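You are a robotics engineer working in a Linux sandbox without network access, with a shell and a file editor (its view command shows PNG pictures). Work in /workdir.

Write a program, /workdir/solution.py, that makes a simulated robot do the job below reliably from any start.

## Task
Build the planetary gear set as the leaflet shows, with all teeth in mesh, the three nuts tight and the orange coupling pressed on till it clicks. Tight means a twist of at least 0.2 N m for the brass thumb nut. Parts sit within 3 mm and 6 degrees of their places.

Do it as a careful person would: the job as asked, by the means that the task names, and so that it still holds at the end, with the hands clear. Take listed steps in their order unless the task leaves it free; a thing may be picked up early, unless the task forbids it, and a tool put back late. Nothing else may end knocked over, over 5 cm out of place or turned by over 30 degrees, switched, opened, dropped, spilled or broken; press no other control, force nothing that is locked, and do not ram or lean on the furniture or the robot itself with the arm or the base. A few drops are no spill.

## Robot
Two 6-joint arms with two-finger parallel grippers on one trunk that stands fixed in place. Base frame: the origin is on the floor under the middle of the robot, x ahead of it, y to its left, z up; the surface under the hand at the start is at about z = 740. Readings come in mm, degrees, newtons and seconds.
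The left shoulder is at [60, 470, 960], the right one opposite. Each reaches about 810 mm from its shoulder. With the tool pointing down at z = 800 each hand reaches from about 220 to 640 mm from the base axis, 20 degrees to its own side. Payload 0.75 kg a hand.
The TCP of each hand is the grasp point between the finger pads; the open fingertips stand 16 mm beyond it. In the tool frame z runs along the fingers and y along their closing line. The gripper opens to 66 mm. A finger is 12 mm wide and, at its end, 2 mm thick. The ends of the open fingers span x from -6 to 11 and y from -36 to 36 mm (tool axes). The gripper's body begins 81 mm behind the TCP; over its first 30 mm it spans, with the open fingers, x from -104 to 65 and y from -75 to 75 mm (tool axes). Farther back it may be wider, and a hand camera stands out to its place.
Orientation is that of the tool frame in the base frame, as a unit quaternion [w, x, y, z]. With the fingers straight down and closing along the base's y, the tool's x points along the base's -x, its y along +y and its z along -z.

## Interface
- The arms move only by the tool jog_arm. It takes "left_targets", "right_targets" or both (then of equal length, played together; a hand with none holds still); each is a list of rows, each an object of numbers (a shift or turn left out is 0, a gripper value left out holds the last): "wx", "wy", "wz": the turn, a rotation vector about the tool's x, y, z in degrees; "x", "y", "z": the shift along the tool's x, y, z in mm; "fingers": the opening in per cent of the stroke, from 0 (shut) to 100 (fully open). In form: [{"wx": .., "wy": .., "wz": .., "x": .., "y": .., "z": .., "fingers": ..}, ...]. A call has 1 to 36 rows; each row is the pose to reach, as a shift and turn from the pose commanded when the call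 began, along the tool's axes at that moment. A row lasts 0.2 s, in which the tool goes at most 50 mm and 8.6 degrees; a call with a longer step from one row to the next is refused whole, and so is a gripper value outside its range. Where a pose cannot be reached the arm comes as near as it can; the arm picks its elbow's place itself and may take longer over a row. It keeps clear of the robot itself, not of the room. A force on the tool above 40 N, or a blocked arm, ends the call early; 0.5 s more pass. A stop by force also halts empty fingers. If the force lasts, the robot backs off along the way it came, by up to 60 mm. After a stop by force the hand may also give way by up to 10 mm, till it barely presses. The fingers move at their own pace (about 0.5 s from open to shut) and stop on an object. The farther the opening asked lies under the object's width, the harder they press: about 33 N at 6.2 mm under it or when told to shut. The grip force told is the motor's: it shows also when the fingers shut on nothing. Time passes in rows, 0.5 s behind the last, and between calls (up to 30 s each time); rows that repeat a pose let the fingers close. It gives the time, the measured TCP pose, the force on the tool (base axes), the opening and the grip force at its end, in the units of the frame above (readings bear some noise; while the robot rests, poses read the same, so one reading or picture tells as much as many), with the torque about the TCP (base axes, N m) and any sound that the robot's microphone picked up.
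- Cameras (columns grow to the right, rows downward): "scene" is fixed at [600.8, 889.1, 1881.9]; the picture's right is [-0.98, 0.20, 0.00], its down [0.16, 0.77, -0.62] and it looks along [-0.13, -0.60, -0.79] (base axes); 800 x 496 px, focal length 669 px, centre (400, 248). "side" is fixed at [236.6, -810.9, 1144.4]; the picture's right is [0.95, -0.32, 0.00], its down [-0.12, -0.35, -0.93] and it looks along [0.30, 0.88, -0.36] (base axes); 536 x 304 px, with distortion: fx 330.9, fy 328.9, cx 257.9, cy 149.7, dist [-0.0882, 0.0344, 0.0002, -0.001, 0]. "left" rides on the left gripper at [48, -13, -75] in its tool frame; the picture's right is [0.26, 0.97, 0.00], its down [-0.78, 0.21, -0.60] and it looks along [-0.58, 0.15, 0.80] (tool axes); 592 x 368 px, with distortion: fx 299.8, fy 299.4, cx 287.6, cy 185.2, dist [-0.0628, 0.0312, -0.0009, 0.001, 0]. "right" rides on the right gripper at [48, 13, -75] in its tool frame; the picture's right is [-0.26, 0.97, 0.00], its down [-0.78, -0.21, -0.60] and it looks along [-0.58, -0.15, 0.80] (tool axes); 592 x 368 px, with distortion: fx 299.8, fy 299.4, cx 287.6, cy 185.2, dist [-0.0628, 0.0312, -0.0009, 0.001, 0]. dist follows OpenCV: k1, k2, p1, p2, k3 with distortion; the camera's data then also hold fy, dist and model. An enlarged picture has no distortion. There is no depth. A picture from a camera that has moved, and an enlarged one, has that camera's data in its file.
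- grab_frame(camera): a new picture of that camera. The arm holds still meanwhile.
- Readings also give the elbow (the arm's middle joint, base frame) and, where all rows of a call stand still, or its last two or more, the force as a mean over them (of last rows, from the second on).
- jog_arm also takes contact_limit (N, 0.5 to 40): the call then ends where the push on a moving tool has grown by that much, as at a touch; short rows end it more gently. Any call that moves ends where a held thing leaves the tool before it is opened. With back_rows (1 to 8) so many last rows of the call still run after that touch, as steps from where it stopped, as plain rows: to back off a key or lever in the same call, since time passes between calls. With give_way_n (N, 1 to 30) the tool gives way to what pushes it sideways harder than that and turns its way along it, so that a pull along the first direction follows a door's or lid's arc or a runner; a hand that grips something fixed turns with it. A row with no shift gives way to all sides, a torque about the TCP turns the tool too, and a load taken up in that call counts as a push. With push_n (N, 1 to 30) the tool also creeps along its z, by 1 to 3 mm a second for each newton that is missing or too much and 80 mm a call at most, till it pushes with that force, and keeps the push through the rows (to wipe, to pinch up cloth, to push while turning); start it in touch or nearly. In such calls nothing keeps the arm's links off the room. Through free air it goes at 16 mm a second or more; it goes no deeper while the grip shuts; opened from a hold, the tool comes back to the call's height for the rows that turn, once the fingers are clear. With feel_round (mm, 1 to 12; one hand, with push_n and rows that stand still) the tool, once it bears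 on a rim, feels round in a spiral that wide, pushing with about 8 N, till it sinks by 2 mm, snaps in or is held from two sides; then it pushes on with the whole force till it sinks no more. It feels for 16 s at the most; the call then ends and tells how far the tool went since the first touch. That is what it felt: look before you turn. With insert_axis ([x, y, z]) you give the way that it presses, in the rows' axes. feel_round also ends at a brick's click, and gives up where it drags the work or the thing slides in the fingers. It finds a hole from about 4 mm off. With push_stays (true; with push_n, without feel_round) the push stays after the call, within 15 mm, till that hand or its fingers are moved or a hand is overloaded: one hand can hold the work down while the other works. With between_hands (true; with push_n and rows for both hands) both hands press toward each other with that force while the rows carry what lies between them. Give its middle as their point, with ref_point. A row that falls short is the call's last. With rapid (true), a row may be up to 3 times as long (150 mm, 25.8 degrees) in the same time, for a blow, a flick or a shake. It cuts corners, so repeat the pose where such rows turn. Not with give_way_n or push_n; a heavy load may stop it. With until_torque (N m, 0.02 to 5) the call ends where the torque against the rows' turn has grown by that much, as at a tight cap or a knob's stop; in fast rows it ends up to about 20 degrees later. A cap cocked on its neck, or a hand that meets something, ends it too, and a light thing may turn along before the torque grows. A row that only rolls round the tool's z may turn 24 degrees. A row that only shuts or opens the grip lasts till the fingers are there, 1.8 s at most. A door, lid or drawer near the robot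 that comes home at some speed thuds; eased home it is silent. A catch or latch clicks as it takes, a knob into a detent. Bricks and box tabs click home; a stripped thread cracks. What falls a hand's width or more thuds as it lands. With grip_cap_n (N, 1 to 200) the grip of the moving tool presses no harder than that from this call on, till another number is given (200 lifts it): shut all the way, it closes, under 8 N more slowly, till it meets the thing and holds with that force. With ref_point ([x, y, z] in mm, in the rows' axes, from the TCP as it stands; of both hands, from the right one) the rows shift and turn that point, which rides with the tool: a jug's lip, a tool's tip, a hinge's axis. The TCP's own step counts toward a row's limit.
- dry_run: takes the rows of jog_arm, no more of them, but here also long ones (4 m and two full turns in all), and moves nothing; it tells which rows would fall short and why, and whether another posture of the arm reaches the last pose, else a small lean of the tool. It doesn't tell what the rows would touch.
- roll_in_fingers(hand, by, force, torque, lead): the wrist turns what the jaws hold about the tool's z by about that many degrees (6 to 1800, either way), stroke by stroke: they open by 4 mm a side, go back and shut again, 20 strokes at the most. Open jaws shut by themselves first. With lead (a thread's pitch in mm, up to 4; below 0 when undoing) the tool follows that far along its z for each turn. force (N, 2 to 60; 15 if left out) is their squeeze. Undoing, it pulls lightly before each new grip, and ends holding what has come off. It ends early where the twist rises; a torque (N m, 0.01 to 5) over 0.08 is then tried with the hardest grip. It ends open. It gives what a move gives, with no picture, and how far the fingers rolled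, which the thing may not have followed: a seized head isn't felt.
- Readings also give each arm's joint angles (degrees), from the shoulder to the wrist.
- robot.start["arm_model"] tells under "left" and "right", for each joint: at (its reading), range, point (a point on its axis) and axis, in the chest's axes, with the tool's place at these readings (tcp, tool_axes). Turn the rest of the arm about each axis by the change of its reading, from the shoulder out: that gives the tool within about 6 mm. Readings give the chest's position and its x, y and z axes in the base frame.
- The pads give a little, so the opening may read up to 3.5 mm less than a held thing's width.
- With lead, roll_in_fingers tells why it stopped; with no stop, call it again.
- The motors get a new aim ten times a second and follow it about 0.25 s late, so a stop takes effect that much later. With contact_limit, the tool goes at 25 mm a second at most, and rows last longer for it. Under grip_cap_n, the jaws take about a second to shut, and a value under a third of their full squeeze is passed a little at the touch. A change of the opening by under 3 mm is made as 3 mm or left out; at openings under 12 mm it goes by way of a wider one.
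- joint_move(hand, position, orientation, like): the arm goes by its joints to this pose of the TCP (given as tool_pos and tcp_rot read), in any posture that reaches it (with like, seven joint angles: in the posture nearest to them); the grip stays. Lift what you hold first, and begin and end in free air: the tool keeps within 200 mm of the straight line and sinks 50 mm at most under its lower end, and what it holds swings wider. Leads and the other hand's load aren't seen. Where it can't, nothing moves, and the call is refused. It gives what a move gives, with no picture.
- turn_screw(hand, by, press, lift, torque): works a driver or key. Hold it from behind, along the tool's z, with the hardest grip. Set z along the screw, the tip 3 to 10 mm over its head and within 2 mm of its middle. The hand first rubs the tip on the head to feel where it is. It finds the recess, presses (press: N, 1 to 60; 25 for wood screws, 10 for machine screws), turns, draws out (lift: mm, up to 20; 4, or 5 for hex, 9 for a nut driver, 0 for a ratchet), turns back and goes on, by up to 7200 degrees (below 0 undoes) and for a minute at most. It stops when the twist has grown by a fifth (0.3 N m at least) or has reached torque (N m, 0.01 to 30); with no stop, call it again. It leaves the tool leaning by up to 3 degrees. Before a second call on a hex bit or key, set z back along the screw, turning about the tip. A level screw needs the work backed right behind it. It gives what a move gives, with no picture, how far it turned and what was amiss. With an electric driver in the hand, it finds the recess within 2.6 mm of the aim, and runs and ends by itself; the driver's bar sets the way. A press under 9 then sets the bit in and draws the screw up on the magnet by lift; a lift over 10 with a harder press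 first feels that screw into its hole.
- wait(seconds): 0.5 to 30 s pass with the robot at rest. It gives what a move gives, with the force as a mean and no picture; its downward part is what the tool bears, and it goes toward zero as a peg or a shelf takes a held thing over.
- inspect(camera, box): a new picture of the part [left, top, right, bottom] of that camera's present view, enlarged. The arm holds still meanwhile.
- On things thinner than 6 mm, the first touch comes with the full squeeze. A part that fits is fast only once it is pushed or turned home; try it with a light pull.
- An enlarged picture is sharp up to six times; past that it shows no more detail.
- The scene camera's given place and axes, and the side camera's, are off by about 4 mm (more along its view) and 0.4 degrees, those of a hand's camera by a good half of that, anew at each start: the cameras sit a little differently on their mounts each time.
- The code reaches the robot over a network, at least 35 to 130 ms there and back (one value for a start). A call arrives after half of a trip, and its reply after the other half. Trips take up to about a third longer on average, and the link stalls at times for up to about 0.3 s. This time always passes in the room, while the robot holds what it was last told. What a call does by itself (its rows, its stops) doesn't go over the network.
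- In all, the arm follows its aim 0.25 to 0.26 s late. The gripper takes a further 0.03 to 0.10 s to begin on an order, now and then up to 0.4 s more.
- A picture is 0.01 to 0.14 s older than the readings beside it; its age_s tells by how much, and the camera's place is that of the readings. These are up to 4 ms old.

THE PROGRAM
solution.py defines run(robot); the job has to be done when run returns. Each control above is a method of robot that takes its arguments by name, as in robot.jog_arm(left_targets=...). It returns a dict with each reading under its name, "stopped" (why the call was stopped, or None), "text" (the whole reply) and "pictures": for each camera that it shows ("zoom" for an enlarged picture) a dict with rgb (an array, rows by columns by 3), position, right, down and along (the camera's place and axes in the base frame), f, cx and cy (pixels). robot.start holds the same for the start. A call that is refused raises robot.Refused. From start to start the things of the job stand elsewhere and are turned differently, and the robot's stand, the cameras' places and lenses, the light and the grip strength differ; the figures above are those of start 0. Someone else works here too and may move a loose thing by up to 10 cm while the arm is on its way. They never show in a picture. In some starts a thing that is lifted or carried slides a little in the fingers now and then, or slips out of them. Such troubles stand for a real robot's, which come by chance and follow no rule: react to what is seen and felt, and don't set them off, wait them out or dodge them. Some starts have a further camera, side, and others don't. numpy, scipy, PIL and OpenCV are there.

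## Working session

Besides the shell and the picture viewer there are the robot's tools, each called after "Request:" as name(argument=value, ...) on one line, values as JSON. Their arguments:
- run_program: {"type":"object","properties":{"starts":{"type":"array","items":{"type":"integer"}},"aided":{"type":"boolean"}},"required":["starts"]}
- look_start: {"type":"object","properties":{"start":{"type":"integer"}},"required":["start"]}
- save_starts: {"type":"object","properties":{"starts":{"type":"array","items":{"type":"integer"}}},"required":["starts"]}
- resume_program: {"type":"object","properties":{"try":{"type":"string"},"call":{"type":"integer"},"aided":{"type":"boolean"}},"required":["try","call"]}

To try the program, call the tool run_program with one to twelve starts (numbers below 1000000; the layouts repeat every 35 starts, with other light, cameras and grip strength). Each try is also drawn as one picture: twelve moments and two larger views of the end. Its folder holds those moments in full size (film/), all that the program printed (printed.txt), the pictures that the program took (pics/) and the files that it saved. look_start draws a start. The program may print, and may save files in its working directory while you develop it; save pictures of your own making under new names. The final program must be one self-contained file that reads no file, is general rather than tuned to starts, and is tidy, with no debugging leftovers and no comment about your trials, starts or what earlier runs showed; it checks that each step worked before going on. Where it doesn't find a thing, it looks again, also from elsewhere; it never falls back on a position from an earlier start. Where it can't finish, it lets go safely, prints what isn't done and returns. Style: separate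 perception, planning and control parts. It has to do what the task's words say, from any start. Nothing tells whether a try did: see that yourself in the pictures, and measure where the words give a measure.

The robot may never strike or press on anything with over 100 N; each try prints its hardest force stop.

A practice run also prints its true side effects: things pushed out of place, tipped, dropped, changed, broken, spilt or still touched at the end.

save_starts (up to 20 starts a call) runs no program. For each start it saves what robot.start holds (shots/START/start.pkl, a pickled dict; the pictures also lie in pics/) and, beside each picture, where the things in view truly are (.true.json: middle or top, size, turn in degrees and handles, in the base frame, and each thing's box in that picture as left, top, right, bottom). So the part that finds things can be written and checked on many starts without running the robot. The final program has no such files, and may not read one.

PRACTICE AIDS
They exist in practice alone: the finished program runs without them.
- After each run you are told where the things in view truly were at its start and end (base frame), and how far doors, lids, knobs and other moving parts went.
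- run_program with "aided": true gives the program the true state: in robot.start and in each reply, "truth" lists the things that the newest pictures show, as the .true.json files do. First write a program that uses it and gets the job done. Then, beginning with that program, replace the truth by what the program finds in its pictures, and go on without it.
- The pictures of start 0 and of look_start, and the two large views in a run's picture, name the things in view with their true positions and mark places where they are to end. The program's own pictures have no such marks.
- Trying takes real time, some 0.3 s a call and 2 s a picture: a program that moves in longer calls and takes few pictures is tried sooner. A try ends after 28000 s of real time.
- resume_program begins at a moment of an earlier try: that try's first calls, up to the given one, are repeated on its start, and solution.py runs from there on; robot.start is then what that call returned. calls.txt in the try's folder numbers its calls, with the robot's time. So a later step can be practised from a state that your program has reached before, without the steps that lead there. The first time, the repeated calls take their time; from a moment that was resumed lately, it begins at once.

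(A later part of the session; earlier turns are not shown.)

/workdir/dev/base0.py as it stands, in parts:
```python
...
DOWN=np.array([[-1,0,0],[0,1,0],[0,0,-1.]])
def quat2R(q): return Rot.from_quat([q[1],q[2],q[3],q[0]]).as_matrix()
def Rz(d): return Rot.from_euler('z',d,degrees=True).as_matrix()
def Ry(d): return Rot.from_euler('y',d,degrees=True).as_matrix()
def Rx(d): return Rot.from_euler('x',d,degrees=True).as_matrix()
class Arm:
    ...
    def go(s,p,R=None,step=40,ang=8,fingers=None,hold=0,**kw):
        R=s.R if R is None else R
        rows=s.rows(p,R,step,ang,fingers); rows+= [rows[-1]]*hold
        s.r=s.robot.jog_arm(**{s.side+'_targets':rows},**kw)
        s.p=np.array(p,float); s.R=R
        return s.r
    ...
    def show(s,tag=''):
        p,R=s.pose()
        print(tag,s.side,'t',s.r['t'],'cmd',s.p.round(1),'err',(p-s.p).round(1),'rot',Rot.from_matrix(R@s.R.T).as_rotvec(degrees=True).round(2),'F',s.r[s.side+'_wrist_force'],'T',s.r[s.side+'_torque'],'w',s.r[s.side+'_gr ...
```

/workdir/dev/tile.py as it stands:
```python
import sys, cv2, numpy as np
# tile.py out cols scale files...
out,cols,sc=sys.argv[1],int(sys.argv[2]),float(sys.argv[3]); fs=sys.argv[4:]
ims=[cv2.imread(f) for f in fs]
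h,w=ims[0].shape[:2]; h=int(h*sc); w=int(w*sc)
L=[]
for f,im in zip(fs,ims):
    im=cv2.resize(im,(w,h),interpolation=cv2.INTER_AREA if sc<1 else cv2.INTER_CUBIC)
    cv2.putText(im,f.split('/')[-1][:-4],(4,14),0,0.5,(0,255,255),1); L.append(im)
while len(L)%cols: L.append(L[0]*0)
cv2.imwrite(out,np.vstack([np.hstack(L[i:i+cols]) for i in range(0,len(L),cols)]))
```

View /workdir/v/leaflet.png

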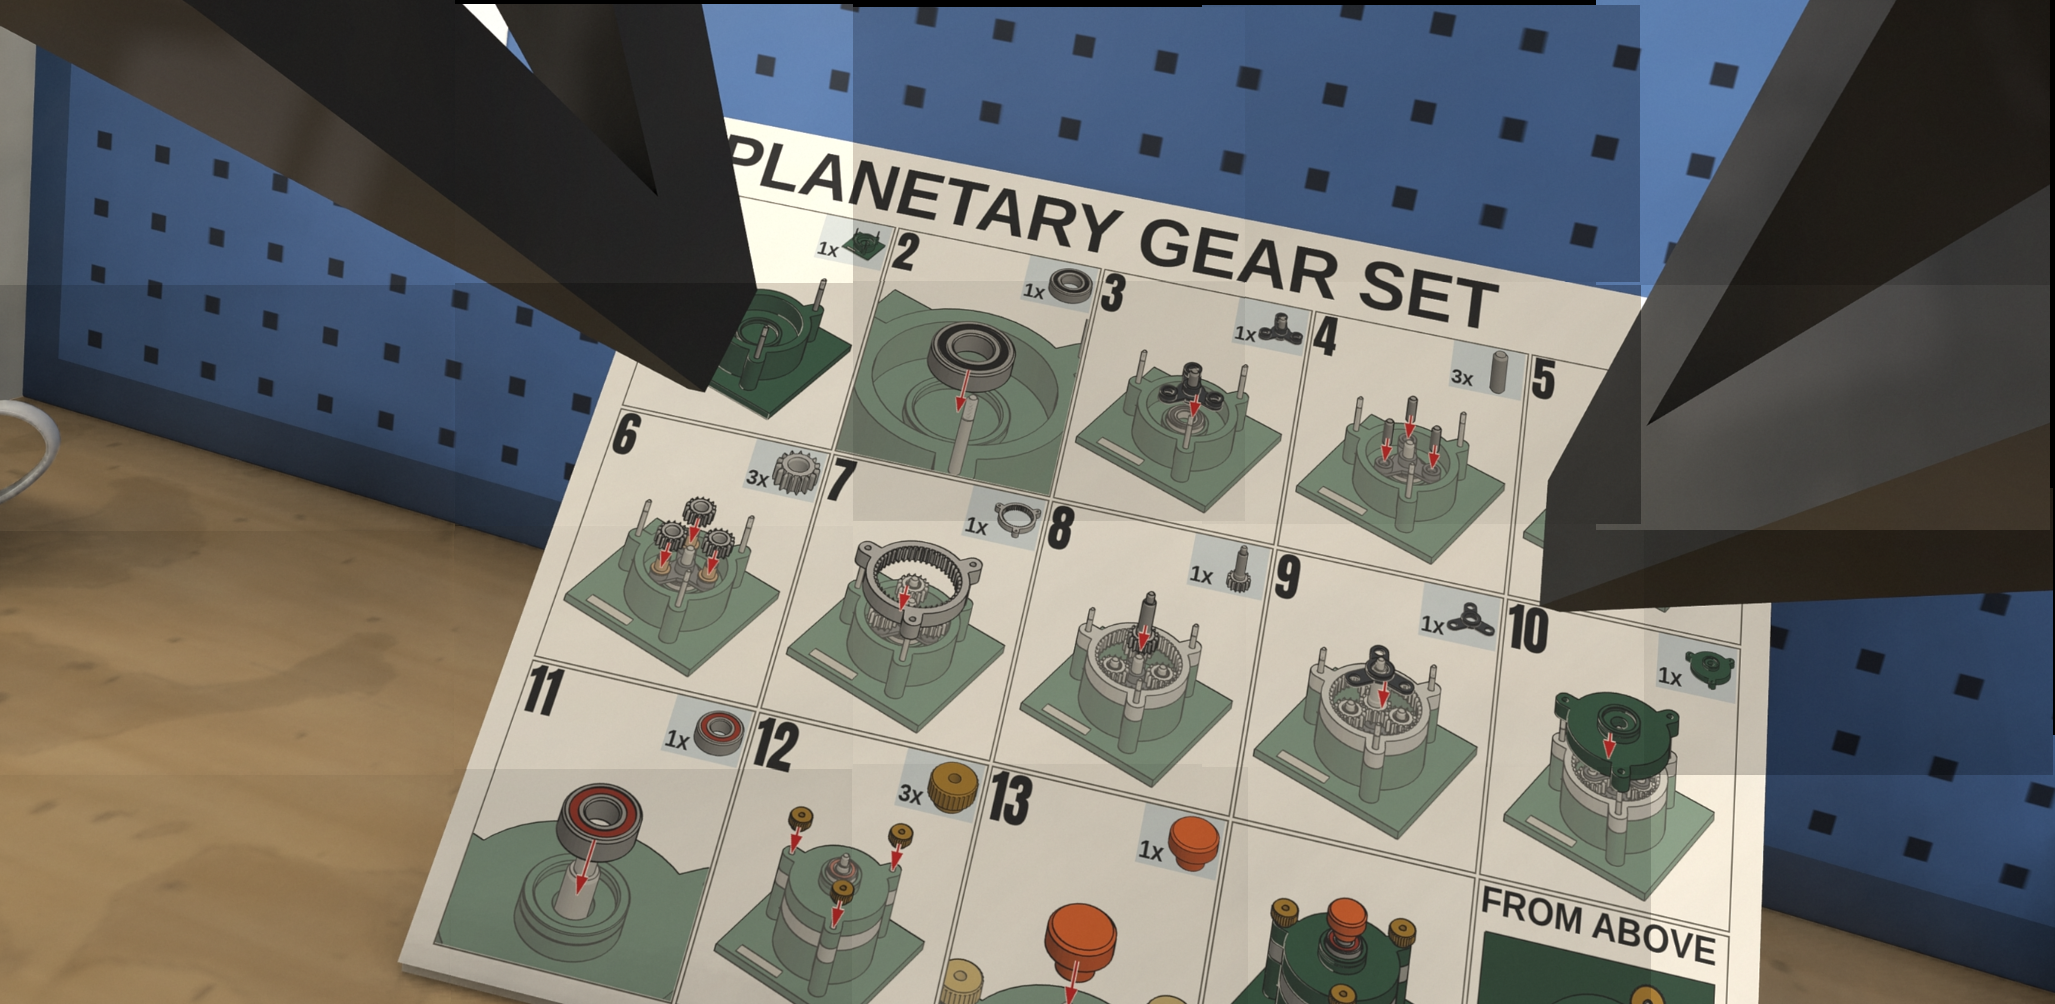

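```bash
cd /workdir; cat >> dev/base0.py <<'E'
def project(pic,P):
    d=np.array(P,float)-pic['position']
    v=np.array([d@pic['right'],d@pic['down'],d@pic['along']])
    u,_=cv2.projectPoints(v[None],np.zeros(3),np.zeros(3),np.array([[pic['f'],0,pic['cx']],[0,pic.get('fy',pic['f']),pic['cy']],[0,0,1]]),np.array(pic.get('dist',np.zeros(5)),float))
    return u.ravel()
def zoom(robot,cam,pic,P,w):
    H,W=pic['rgb'].shape[:2]
    u=project(pic,P); h=w*H/W
    x=min(max(u[0]-w/2,0),W-w); y=min(max(u[1]-h/2,0),H-h)
    return robot.inspect(camera=cam,box=[int(x),int(y),int(x+w),int(y+h)])
E
cat dev/base0.py > solution.py; cat >> solution.py <<'E'
def run(robot):
    import time, os
    print(os.getcwd(), os.listdir('.'))
    t0=time.time()
    L=Arm(robot,'left'); Rr=Arm(robot,'right')
    def view(A,P,back,up,w,tilt=0):
        sh=np.array([60,470 if A.side=='left' else -470])
        d=np.array(P[:2])-sh; az=math.degrees(math.atan2(d[1],d[0])); d=d/np.linalg.norm(d)
        p=np.r_[np.array(P[:2])-d*back,P[2]+up]
        A.go(np.r_[p[:2],max(p[2],900)],Rz(az)@Ry(-tilt)@DOWN)
        A.go(p); A.show()
        t=time.time()
        pic=robot.grab_frame(camera=A.side)['pictures'][A.side]
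        zoom(robot,A.side,pic,P,w); print('pic time',time.time()-t)
        A.go(np.r_[p[:2],max(p[2],900)])
    view(L,[431,230,746],20,60,180)
    view(L,[472,442,762],20,70,280)
    view(L,[491,276,749],20,60,150)
    view(L,[404,308,748],20,60,150)
    view(L,[278,331,775],40,70,280)
    view(L,[489,44,790],50,120,360)
    view(L,[318,45,745],20,60,180)
    L.go([330,300,1000],DOWN)
    view(Rr,[522,-142,749],30,120,330)
    view(Rr,[599,-301,745],20,70,220)
    view(Rr,[318,-160,756],30,120,330)
    view(Rr,[515,-262,745],20,60,200)
    view(Rr,[335,-375,755],20,70,300)
    print(time.time()-t0)
E
```

```text
(no output)
```

Request:
run_program(starts=[0])

```text
start 0: the program ran to its end; ended at 52 s after 61 calls; force stops 0; side effects: none; picture: runs/007_start0/film.png
truly, at the start (base frame, mm): gear housing middle [489.0, 44.0, 790.0], turned -92.0 degrees; large bearing middle [431.0, 230.0, 746.0], turned -111.0 degrees; planet carrier middle [472.0, 442.0, 762.0], turned 176.0 degrees; planet pin middle [543.0, 169.0, 756.0], turned -72.0 degrees; bronze bush middle [491.0, 276.0, 749.0], turned 170.0 degrees; planet gear middle [297.0, 392.0, 748.0], turned -13.0 degrees; planet pin middle [671.0, 353.0, 756.0], turned -100.0 degrees; bronze bush middle [373.0, 359.0, 749.0], turned -44.0 degrees; planet gear middle [324.0, -14.0, 748.0], turned -109.0 degrees; planet pin middle [438.0, 351.0, 756.0], turned 20.0 degrees; bronze bush middle [477.0, 369.0, 749.0], turned 54.0 degrees; planet gear middle [404.0, 308.0, 748.0], turned 176.0 degrees; ring gear middle [522.0, -142.0, 749.0], turned 6.0 degrees; sun gear shaft middle [278.0, 331.0, 775.0], turned 134.0 degrees; carrier top middle [599.0, -301.0, 745.0], turned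 168.0 degrees; housing cover middle [318.0, -160.0, 756.0], turned -86.0 degrees
truly, at the end (base frame, mm): gear housing middle [489.0, 44.0, 790.0], turned -92.0 degrees; large bearing middle [431.0, 230.0, 746.0], turned -111.0 degrees; planet carrier middle [472.0, 442.0, 762.0], turned 176.0 degrees; planet pin middle [543.0, 169.0, 756.0], turned -72.0 degrees; bronze bush middle [491.0, 276.0, 749.0], turned 170.0 degrees; planet gear middle [297.0, 392.0, 748.0], turned -13.0 degrees; planet pin middle [671.0, 353.0, 756.0], turned -100.0 degrees; bronze bush middle [373.0, 359.0, 749.0], turned -44.0 degrees; planet gear middle [324.0, -14.0, 748.0], turned -109.0 degrees; planet pin middle [438.0, 351.0, 756.0], turned 20.0 degrees; bronze bush middle [477.0, 369.0, 749.0], turned 54.0 degrees; planet gear middle [404.0, 308.0, 748.0], turned 176.0 degrees; ring gear middle [522.0, -142.0, 749.0], turned 6.0 degrees; sun gear shaft middle [278.0, 331.0, 775.0], turned 134.0 degrees; carrier top middle [599.0, -301.0, 745.0], turned 168.0 degrees; housing cover middle [318.0, -160.0, 756.0], turned -86.0 degrees
/workdir/runs/007_start0 ['.link', 'solution.py', 'printed.txt', 'pics']
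 left t 3.0 cmd [414.2 240.9 806. ] err [ 2.  -3.1  5.4] rot [-0.65 -0.17  0.13] F [1.1, -1.3, 4.1] T [0.16, 0.15, -0.01] w 65.9 None
pic time 2.05947208404541
 left t 7.3 cmd [452.  443.4 832. ] err [ 1.6 -2.4  2.6] rot [-0.92  0.03 -0.01] F [1.3, 0.1, 3.0] T [0.05, 0.24, -0.05] w 65.9 None
pic time 1.515552282333374
 left t 11.4 cmd [472.8 284.2 809. ] err [ 1.  -2.8  5.6] rot [-0.99 -0.26  0.33] F [0.4, -0.4, 3.5] T [0.07, 0.21, 0.02] w 65.9 None
pic time 1.7832138538360596
 left t 15.4 cmd [385.9 316.5 808. ] err [ 1.2 -1.2  4.8] rot [-0.72 -0.07  0.26] F [1.3, 0.4, 2.7] T [0.1, 0.17, -0.03] w 65.9 None
pic time 1.6921653747558594
 left t 19.3 cmd [244.3 352.5 845. ] err [ 0.7 -1.5  3.8] rot [-0.85 -0.47  0.11] F [0.3, 0.7, 3.3] T [0.14, 0.13, -0.08] w 65.9 None
pic time 2.093977451324463
 left t 23.9 cmd [453.5  79.2 910. ] err [0.7 0.3 1.2] rot [-0.38  0.28  0.13] F [-11.7, 11.4, -0.9] T [-0.14, -0.21, -0.01] w 65.9 None
pic time 1.8445353507995605
 left t 27.8 cmd [307.6  62.1 805. ] err [ 1.4 -3.9  6.1] rot [-0.42 -0.29 -0.18] F [0.8, -0.1, 2.5] T [0.15, 0.17, 0.0] w 65.9 None
pic time 1.8003489971160889
 right t 34.1 cmd [ 497.5 -159.4  869. ] err [0.7 2.2 5.7] rot [ 0.43 -0.22 -0.1 ] F [1.6, 0.6, 3.0] T [-0.21, 0.13, 0.04] w 65.9 None
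pic time 2.0227954387664795
 right t 38.2 cmd [ 579.9 -307.   815. ] err [1.7 0.5 5.4] rot [ 0.5  -0.27 -0.16] F [1.7, 0.7, 3.1] T [-0.03, 0.19, 0.02] w 65.9 None
pic time 1.946157693862915
 right t 42.7 cmd [ 298.8 -183.1  876. ] err [1.7 1.1 6.2] rot [ 0.3  -0.37  0.08] F [0.9, 0.5, 3.3] T [-0.15, 0.18, -0.01] w 65.9 None
pic time 2.34580397605896
 right t 46.8 cmd [ 496.8 -270.3  805. ] err [1.9 1.6 4.6] rot [ 0.3  -0.29 -0.08] F [1.2, 0.4, 3.4] T [-0.05, 0.2, -0.02] w 65.9 None
pic time 1.6956536769866943
 right t 51.2 cmd [ 316.1 -381.5  825. ] err [2.3 3.8 5. ] rot [ 0.55 -0.49  0.28] F [1.2, 0.7, 3.5] T [-0.09, 0.17, 0.05] w 65.9 None
pic time 1.6466686725616455
65.13219809532166
```

```bash
cd /workdir; head -c 600 runs/007_start0/printed.txt; python3 dev/tile.py v/a.png 3 1 $(ls runs/007_start0/pics/*zoom.png)
```

```text
/workdir/runs/007_start0 ['.link', 'solution.py', 'printed.txt', 'pics']
 left t 3.0 cmd [414.2 240.9 806. ] err [ 2.  -3.1  5.4] rot [-0.65 -0.17  0.13] F [1.1, -1.3, 4.1] T [0.16, 0.15, -0.01] w 65.9 None
pic time 2.05947208404541
 left t 7.3 cmd [452.  443.4 832. ] err [ 1.6 -2.4  2.6] rot [-0.92  0.03 -0.01] F [1.3, 0.1, 3.0] T [0.05, 0.24, -0.05] w 65.9 None
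pic time 1.515552282333374
 left t 11.4 cmd [472.8 284.2 809. ] err [ 1.  -2.8  5.6] rot [-0.99 -0.26  0.33] F [0.4, -0.4, 3.5] T [0.07, 0.21, 0.02] w 65.9 None
pic time 1.7832138538360596
 left t 15.4 cmd [385.9 316.5 808. ] err [ 1.
```

View /workdir/v/a.png

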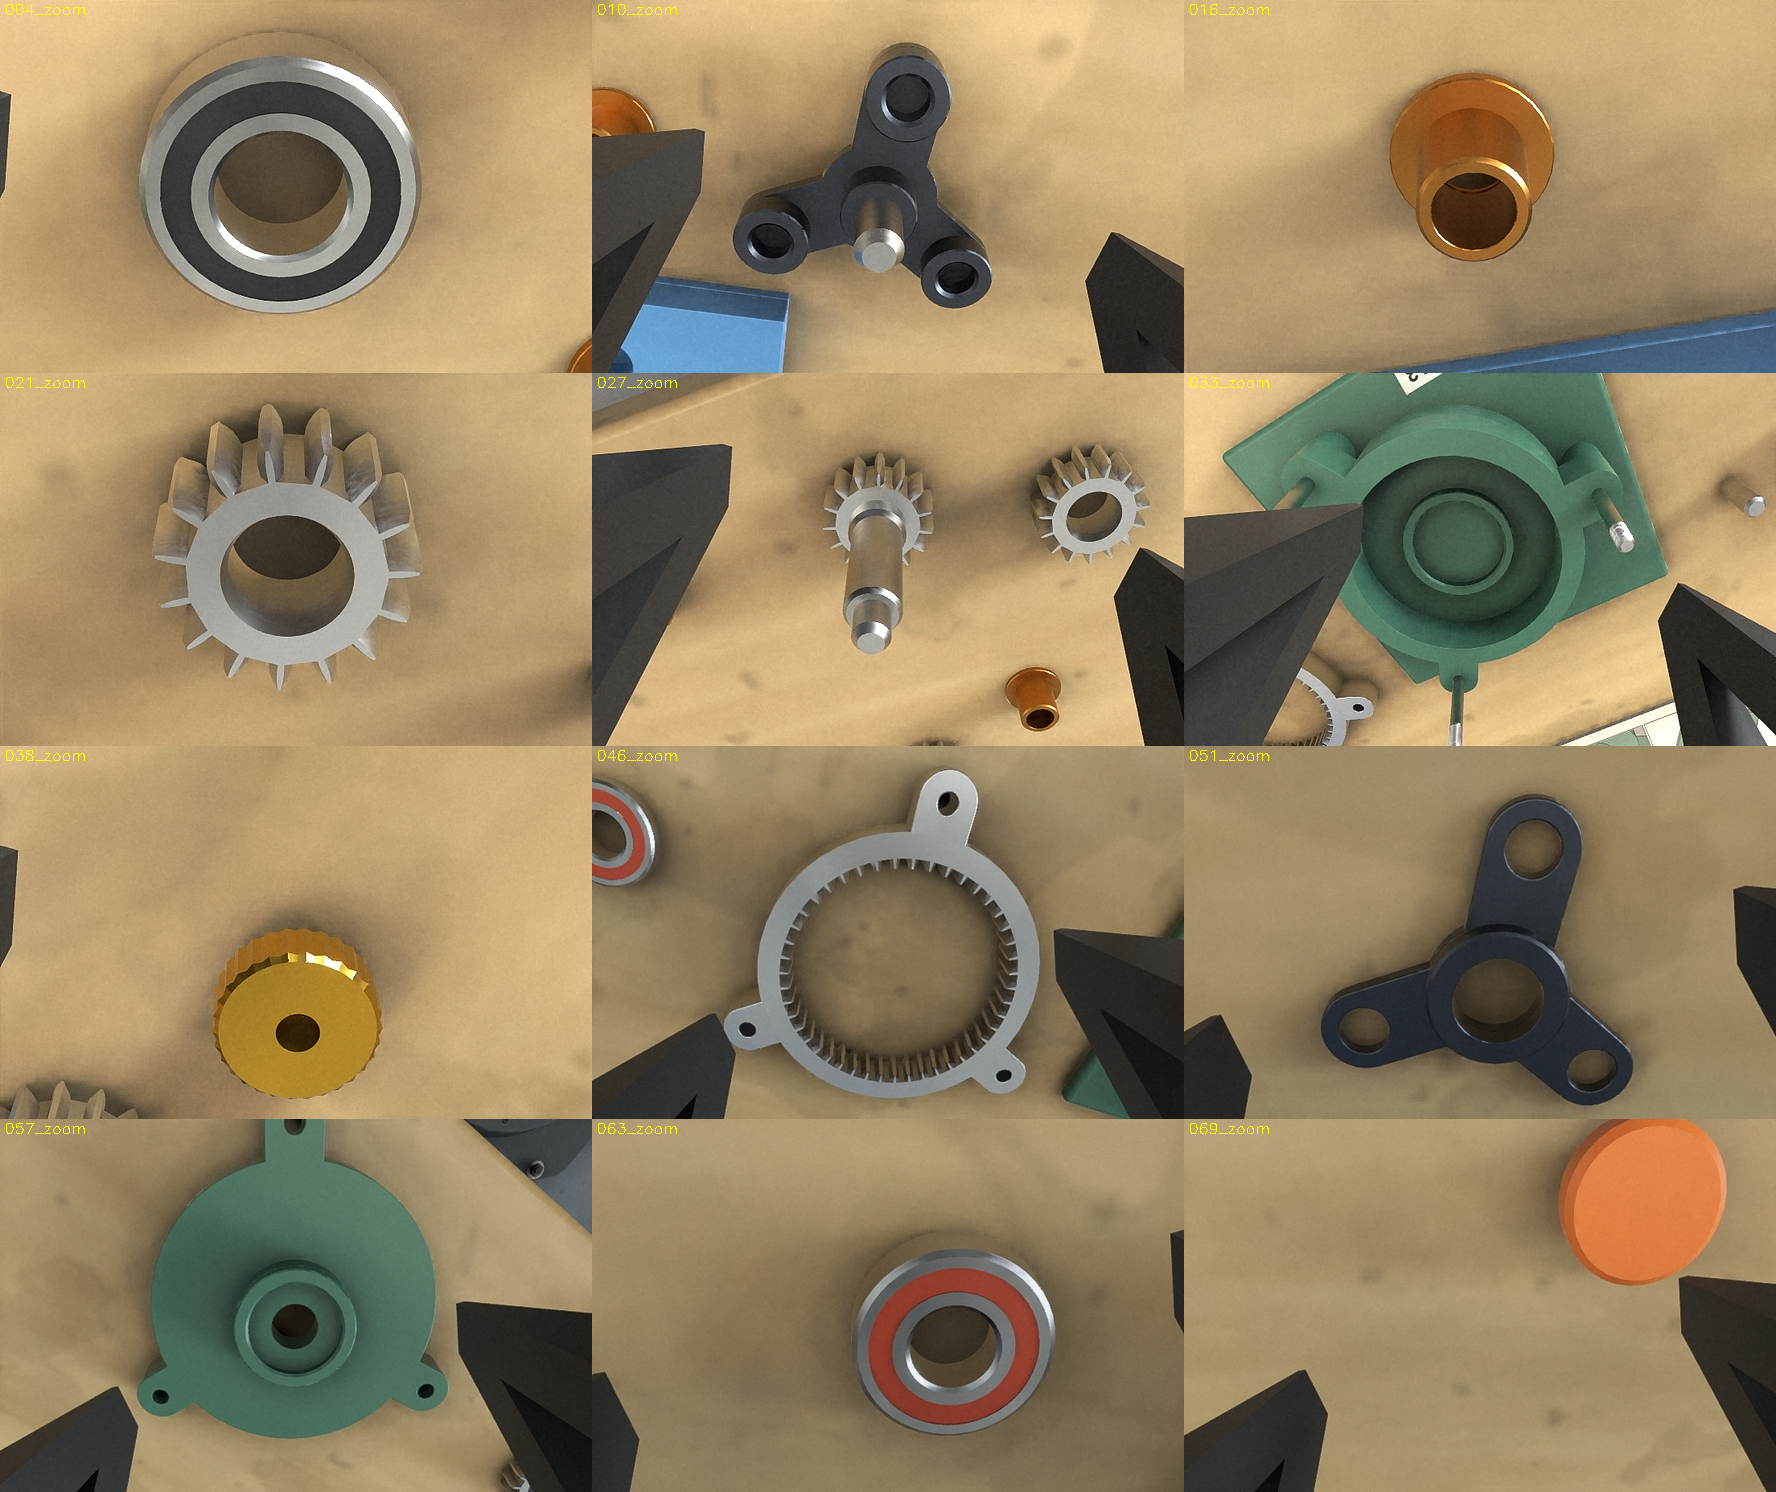

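```bash
cd /workdir; cat > dev/kin0.py <<'E'
UPPER=math.hypot(300,60); BEND=math.degrees(math.atan2(60,300)); FORE=300.; HAND=200.
def shoulder(side): return np.array([60.,470. if side=='left' else -470.,960.])
TOOL0=np.array([[0,0,1],[0,1,0],[-1,0,0.]])  # tool axes when pointing along +x
def fk(side,q,full=False):
    p=shoulder(side); A=[];P=[]
    R=Rz(q[0]); A.append(R[:,2]);P.append(p); A.append(R[:,1]);P.append(p)
    R=R@Ry(q[1]); p=p+R@[60,0,300]; A.append(R[:,1]);P.append(p)
    R=R@Ry(q[2]-90); p=p+R@[FORE,0,0]; A.append(R[:,0]);P.append(p)
    R=R@Rx(q[3]); A.append(R[:,1]);P.append(p)
    R=R@Ry(q[4]); A.append(R[:,0]);P.append(p)
    R=R@Rx(q[5]); p=p+R@[HAND,0,0]
    if full:
        J=np.array([np.r_[np.cross(a,p-c),a] for a,c in zip(A,P)]).T
        return p,R@TOOL0,J
    return p,R@TOOL0
def ik(side,p,R):
    w=np.array(p)-R[:,2]*HAND-shoulder(side)
    az=math.degrees(math.atan2(w[1],w[0])); r=math.hypot(w[0],w[1]); D=math.hypot(r,w[2])
    if D>UPPER+FORE: return None
    a=math.degrees(math.acos((UPPER**2+D*D-FORE**2)/(2*UPPER*D))); b=math.degrees(math.acos((UPPER**2+FORE**2-D*D)/(2*UPPER*FORE)))
    sh=90-BEND-(math.degrees(math.atan2(w[2],r))+a); el=180-b+BEND
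    M=(Rz(az)@Ry(sh+el-90)).T@R@TOOL0.T
    e=Rot.from_matrix(M).as_euler('XYX',degrees=True)
    return np.array([az,sh,el,*e])
E
cat dev/base0.py dev/kin0.py > dev/b.py; cat > dev/t.py <<'E'
from b import *
import pickle
for i in (0,1,5):
  s=pickle.load(open(f'../shots/{i}/start.pkl','rb'))
  for side in ('left','right'):
    p=np.array(s[side+'_tool_pos']);R=quat2R(s[side+'_tcp_rot'])
    q=ik(side,p,R); print(q.round(2), s['arm_model'][side]['at'], fk(side,q)[0]-p)
    m=s['arm_model'][side]; P=np.array(m['point']); print(np.linalg.norm(P[3]-P[2]),np.linalg.norm(P[5]-P[3]),np.linalg.norm(m['tcp']-P[5]), np.array(m['tool_axes'])@(m['tcp']-P[5]))
E
cd dev; python3 t.py; cd ..
cat dev/b.py > solution.py; cat >> solution.py <<'E'
import pickle,time
def R2quat(R):
    x,y,z,w=Rot.from_matrix(R).as_quat(); return [float(w),float(x),float(y),float(z)]
def run(robot):
    log=[]
    rng=np.random.default_rng(0)
    for side,P in (('left',[420,150,880]),('right',[300,-300,880])):
        A=Arm(robot,side)
        sh=shoulder(side); az=math.degrees(math.atan2(P[1]-sh[1],P[0]-sh[0])); R=Rz(az)@DOWN
        A.r=robot.joint_move(hand=side,position=P,orientation=R2quat(R)); A.p=np.array(P,float); A.R=R
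        print(A.r['text']); A.show()
        q0=ik(side,P,R); q=q0.copy()
        def step(q,**kw):
            p,R=fk(side,q); A.go(p,R,**kw)
            log.append((side,q.copy(),{k:v for k,v in A.r.items() if k not in('pictures','text')}))
        for k in list(range(0,10))+list(range(10,-10,-1))+list(range(-10,1)):
            step(q0+k*np.array([.15,.15,.15,.3,.3,.3]))
        for k in range(40):
            q=q0+rng.normal(size=6)*np.array([.5,.5,.5,1,1,1])*rng.choice([0.5,1,3]); step(q,hold=int(rng.choice([0,3])))
            if k%8==0:
                A.r=robot.wait(seconds=2); log.append((side,q.copy(),{k:v for k,v in A.r.items() if k not in('pictures','text')}))
    pickle.dump(log,open('log.pkl','wb'))
E
```

```text
[-5.198e+01  1.595e+01  7.473e+01  6.000e-02  9.014e+01 -5.175e+01] [51.89, 16.05, 0.0, 74.66, 0.06, 90.18, 51.67] [ 1.13686838e-13 -1.42108547e-14  0.00000000e+00]
305.81625202071916 299.9528296249262 199.72228218203398 [ 9.7500000e-03 -2.6700000e-03  1.9972453e+02]
[ 4.037e+01  6.010e+00  8.026e+01 -7.000e-02  9.454e+01  4.025e+01] [40.35, 6.16, 0.0, 80.09, -0.02, 94.64, 40.18] [-1.13686838e-13  0.00000000e+00  2.27373675e-13]
305.88942446576993 299.9536797573919 199.82427279987786 [ 1.2636000e-01 -1.6580000e-02  1.9982693e+02]
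[-4.974e+01  3.210e+00  8.210e+01 -5.000e-02  9.533e+01 -4.952e+01] [49.76, 3.35, 0.0, 82.0, 0.04, 95.38, 49.55] [ 0.00000000e+00 -5.68434189e-14  0.00000000e+00]
305.82965847020137 300.06269344921907 199.71627374853557 [1.2750000e-01 5.8000000e-02 1.9971094e+02]
[ 6.1410e+01  2.2950e+01  5.4630e+01 -9.0000e-02  1.0329e+02  6.1050e+01] [61.38, 23.1, 0.0, 54.53, 0.01, 103.32, 61.03] [5.68434189e-14 2.84217094e-14 0.00000000e+00]
305.861864245937 300.0618102991449 199.7274643107452 [1.3730000e-01 4.4200000e-03 1.9973405e+02]
[-6.041e+01  1.515e+01  6.846e+01 -6.000e-02  9.721e+01 -6.019e+01] [60.43, 15.23, 0.0, 68.46, 0.02, 97.15, 60.21] [-5.68434189e-14  1.56319402e-13  2.27373675e-13]
305.8178052370398 299.9888831273586 199.72055477591687 [ 6.9260000e-02 -7.0000000e-04  1.9972066e+02]
[5.078e+01 9.710e+00 7.469e+01 1.000e-02 9.650e+01 5.055e+01] [50.79, 9.88, 0.0, 74.54, 0.01, 96.52, 50.52] [-5.68434189e-14 -1.13686838e-13  0.00000000e+00]
305.8044146182328 300.07339102292957 199.72693859367092 [ 5.2620000e-02 -5.5750000e-02  1.9973265e+02]
```

Request:
run_program(starts=[0,3])

```text
start 0: the program ran to its end; ended at 193 s after 174 calls; force stops 0; side effects: none; picture: runs/008_start0/film.png
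truly, at the start (base frame, mm): gear housing middle [489.0, 44.0, 790.0], turned -92.0 degrees; large bearing middle [431.0, 230.0, 746.0], turned -111.0 degrees; planet carrier middle [472.0, 442.0, 762.0], turned 176.0 degrees; planet pin middle [543.0, 169.0, 756.0], turned -72.0 degrees; bronze bush middle [491.0, 276.0, 749.0], turned 170.0 degrees; planet gear middle [297.0, 392.0, 748.0], turned -13.0 degrees; planet pin middle [671.0, 353.0, 756.0], turned -100.0 degrees; bronze bush middle [373.0, 359.0, 749.0], turned -44.0 degrees; planet gear middle [324.0, -14.0, 748.0], turned -109.0 degrees; planet pin middle [438.0, 351.0, 756.0], turned 20.0 degrees; bronze bush middle [477.0, 369.0, 749.0], turned 54.0 degrees; planet gear middle [404.0, 308.0, 748.0], turned 176.0 degrees; ring gear middle [522.0, -142.0, 749.0], turned 6.0 degrees; sun gear shaft middle [278.0, 331.0, 775.0], turned 134.0 degrees; carrier top middle [599.0, -301.0, 745.0], turned 168.0 degrees; housing cover middle [318.0, -160.0, 756.0], turned -86.0 degrees
truly, at the end (base frame, mm): gear housing middle [489.0, 44.0, 790.0], turned -92.0 degrees; large bearing middle [431.0, 230.0, 746.0], turned -111.0 degrees; planet carrier middle [472.0, 442.0, 762.0], turned 176.0 degrees; planet pin middle [543.0, 169.0, 756.0], turned -72.0 degrees; bronze bush middle [491.0, 276.0, 749.0], turned 170.0 degrees; planet gear middle [297.0, 392.0, 748.0], turned -13.0 degrees; planet pin middle [671.0, 353.0, 756.0], turned -100.0 degrees; bronze bush middle [373.0, 359.0, 749.0], turned -44.0 degrees; planet gear middle [324.0, -14.0, 748.0], turned -109.0 degrees; planet pin middle [438.0, 351.0, 756.0], turned 20.0 degrees; bronze bush middle [477.0, 369.0, 749.0], turned 54.0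 degrees; planet gear middle [404.0, 308.0, 748.0], turned 176.0 degrees; ring gear middle [522.0, -142.0, 749.0], turned 6.0 degrees; sun gear shaft middle [278.0, 331.0, 775.0], turned 134.0 degrees; carrier top middle [599.0, -301.0, 745.0], turned 168.0 degrees; housing cover middle [318.0, -160.0, 756.0], turned -86.0 degrees
t: 1.5
left_tool_pos: [418.4, 151.3, 877.0]
left_tcp_rot: [-0.005, 0.353, 0.936, 0.003]
left_wrist_force: [1.3, -0.1, 3.7]
left_torque: [0.22, 0.14, -0.01]
left_gripper_width: 65.9
left_grip_force: 0.0
left_joint angles: [41.7, 30.5, 0.0, 81.4, -0.1, 68.8, 0.3]
left_elbow: [212.0, 335.1, 1188.1]
right_tool_pos: [355.3, -218.9, 1071.7]
right_tcp_rot: [-0.006, -0.001, 1.0, -0.005]
right_wrist_force: [0.0, 0.9, -0.3]
right_torque: [0.0, -0.08, -0.01]
right_gripper_width: 65.9
right_grip_force: 0.0
right_joint angles: [40.3, 6.2, 0.0, 80.1, 0.1, 94.6, 40.2]
right_elbow: [129.9, -410.9, 1252.0]
chest position: [0.0, -0.1, 959.9]
chest axes: [[1.0, 0.0, 0.0], [0.0, 1.0, 0.0], [0.0, 0.0, 1.0]]
 left t 1.5 cmd [420. 150. 880.] err [-1.6  1.3 -3. ] rot [0.52 0.41 0.31] F [1.3, -0.1, 3.7] T [0.22, 0.14, -0.01] w 65.9 None
t: 97.3
left_tool_pos: [417.4, 149.0, 874.4]
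left_tcp_rot: [-0.004, 0.354, 0.935, 0.0]
left_wrist_force: [2.6, -2.1, 2.1]
left_torque: [0.18, 0.14, 0.0]
left_gripper_width: 65.9
left_grip_force: 0.0
left_joint angles: [41.9, 30.6, 0.0, 81.6, 0.1, 68.2, 0.4]
left_elbow: [212.1, 334.0, 1187.9]
right_tool_pos: [297.7, -300.1, 873.7]
right_tcp_rot: [-0.012, -0.303, 0.953, -0.004]
right_wrist_force: [6.8, 5.0, -1.9]
right_torque: [-0.13, 0.23, -0.08]
right_gripper_width: 65.9
right_grip_force: 0.0
right_joint angles: [35.6, 0.4, 0.0, 127.9, 0.0, 53.1, 0.3]
right_elbow: [110.1, -433.9, 1260.0]
chest position: [0.0, -0.1, 959.9]
chest axes: [[1.0, 0.0, 0.0], [0.0, 1.0, 0.0], [0.0, 0.0, 1.0]]
 right t 97.3 cmd [ 300. -300.  880.] err [-2.3 -0.1 -6.3] rot [-0.85  1.17 -0.04] F [6.8, 5.0, -1.9] T [-0.13, 0.23, -0.08] w 65.9 None

start 3: the program ran to its end; ended at 188 s after 174 calls; force stops 0; side effects: none; picture: runs/008_start3/film.png
truly, at the start (base frame, mm): gear housing middle [573.0, 16.0, 790.0], turned 94.0 degrees; large bearing middle [345.0, 217.0, 746.0], turned 165.0 degrees; planet carrier middle [713.0, 355.0, 762.0], turned -19.0 degrees; planet pin middle [397.0, 156.0, 756.0], turned 144.0 degrees; bronze bush middle [346.0, -6.0, 749.0], turned -172.0 degrees; planet gear middle [376.0, 49.0, 748.0], turned -63.0 degrees; planet pin middle [688.0, 95.0, 756.0], turned 115.0 degrees; bronze bush middle [470.0, 315.0, 749.0], turned -25.0 degrees; planet gear middle [480.0, 265.0, 748.0], turned -82.0 degrees; planet pin middle [520.0, 129.0, 756.0], turned 79.0 degrees; bronze bush middle [465.0, 384.0, 749.0], turned 22.0 degrees; planet gear middle [521.0, 411.0, 748.0], turned 25.0 degrees; ring gear middle [585.0, -199.0, 749.0], turned -109.0 degrees; sun gear shaft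 middle [486.0, 204.0, 775.0], turned 114.0 degrees; carrier top middle [753.0, -325.0, 745.0], turned 154.0 degrees; housing cover middle [386.0, -244.0, 756.0], turned -80.0 degrees
truly, at the end (base frame, mm): gear housing middle [573.0, 16.0, 790.0], turned 94.0 degrees; large bearing middle [345.0, 217.0, 746.0], turned 165.0 degrees; planet carrier middle [713.0, 355.0, 762.0], turned -19.0 degrees; planet pin middle [397.0, 156.0, 756.0], turned 144.0 degrees; bronze bush middle [346.0, -6.0, 749.0], turned -172.0 degrees; planet gear middle [376.0, 49.0, 748.0], turned -63.0 degrees; planet pin middle [688.0, 95.0, 756.0], turned 115.0 degrees; bronze bush middle [470.0, 315.0, 749.0], turned -25.0 degrees; planet gear middle [480.0, 265.0, 748.0], turned -82.0 degrees; planet pin middle [520.0, 129.0, 756.0], turned 79.0 degrees; bronze bush middle [465.0, 384.0, 749.0], turned 22.0 degrees; planet gear middle [521.0, 411.0, 748.0], turned 25.0 degrees; ring gear middle [585.0, -199.0, 749.0], turned -109.0 degrees; sun gear shaft middle [486.0, 204.0, 775.0], turned 114.0 degrees; carrier top middle [753.0, -325.0, 745.0], turned 154.0 degrees; housing cover middle [386.0, -244.0, 756.0], turned -80.0 degrees
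t: 1.5
left_tool_pos: [419.2, 151.0, 877.2]
left_tcp_rot: [-0.005, 0.353, 0.936, 0.001]
left_wrist_force: [1.5, -2.2, 3.8]
left_torque: [0.2, 0.13, -0.03]
left_gripper_width: 66.0
left_grip_force: 0.0
left_joint angles: [41.6, 30.5, 0.0, 81.2, 0.1, 68.9, 0.2]
left_elbow: [211.9, 335.1, 1188.1]
right_tool_pos: [351.0, -225.8, 1074.2]
right_tcp_rot: [-0.006, 0.0, 1.0, -0.004]
right_wrist_force: [2.0, 2.8, 2.9]
right_torque: [-0.16, 0.11, -0.02]
right_gripper_width: 66.0
right_grip_force: 0.0
right_joint angles: [39.9, 4.6, 0.0, 81.6, 0.1, 94.7, 39.8]
right_elbow: [123.8, -416.0, 1253.9]
chest position: [-0.1, 0.1, 960.0]
chest axes: [[1.0, 0.0, 0.0], [0.0, 1.0, 0.0], [0.0, 0.0, 1.0]]
 left t 1.5 cmd [420. 150. 880.] err [-0.8  1.  -2.8] rot [0.31 0.49 0.31] F [1.5, -2.2, 3.8] T [0.2, 0.13, -0.03] w 66.0 None
t: 94.8
left_tool_pos: [415.7, 150.4, 871.9]
left_tcp_rot: [-0.01, 0.353, 0.936, 0.004]
left_wrist_force: [-2.5, 3.7, 0.6]
left_torque: [0.07, 0.22, 0.04]
left_gripper_width: 66.0
left_grip_force: 0.1
left_joint angles: [41.9, 31.0, 0.0, 81.5, 0.0, 68.7, 0.6]
left_elbow: [212.9, 333.0, 1187.0]
right_tool_pos: [297.7, -300.0, 874.5]
right_tcp_rot: [-0.009, -0.303, 0.953, -0.003]
right_wrist_force: [5.9, 4.7, -2.2]
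right_torque: [-0.15, 0.1, 0.03]
right_gripper_width: 66.0
right_grip_force: 0.0
right_joint angles: [35.6, 0.2, 0.0, 128.0, 0.0, 53.0, 0.2]
right_elbow: [109.0, -435.0, 1260.0]
chest position: [-0.1, 0.1, 960.0]
chest axes: [[1.0, 0.0, 0.0], [0.0, 1.0, 0.0], [0.0, 0.0, 1.0]]
 right t 94.8 cmd [ 300. -300.  880.] err [-2.3  0.  -5.5] rot [-0.64  0.88 -0.04] F [5.9, 4.7, -2.2] T [-0.15, 0.1, 0.03] w 66.0 None
```

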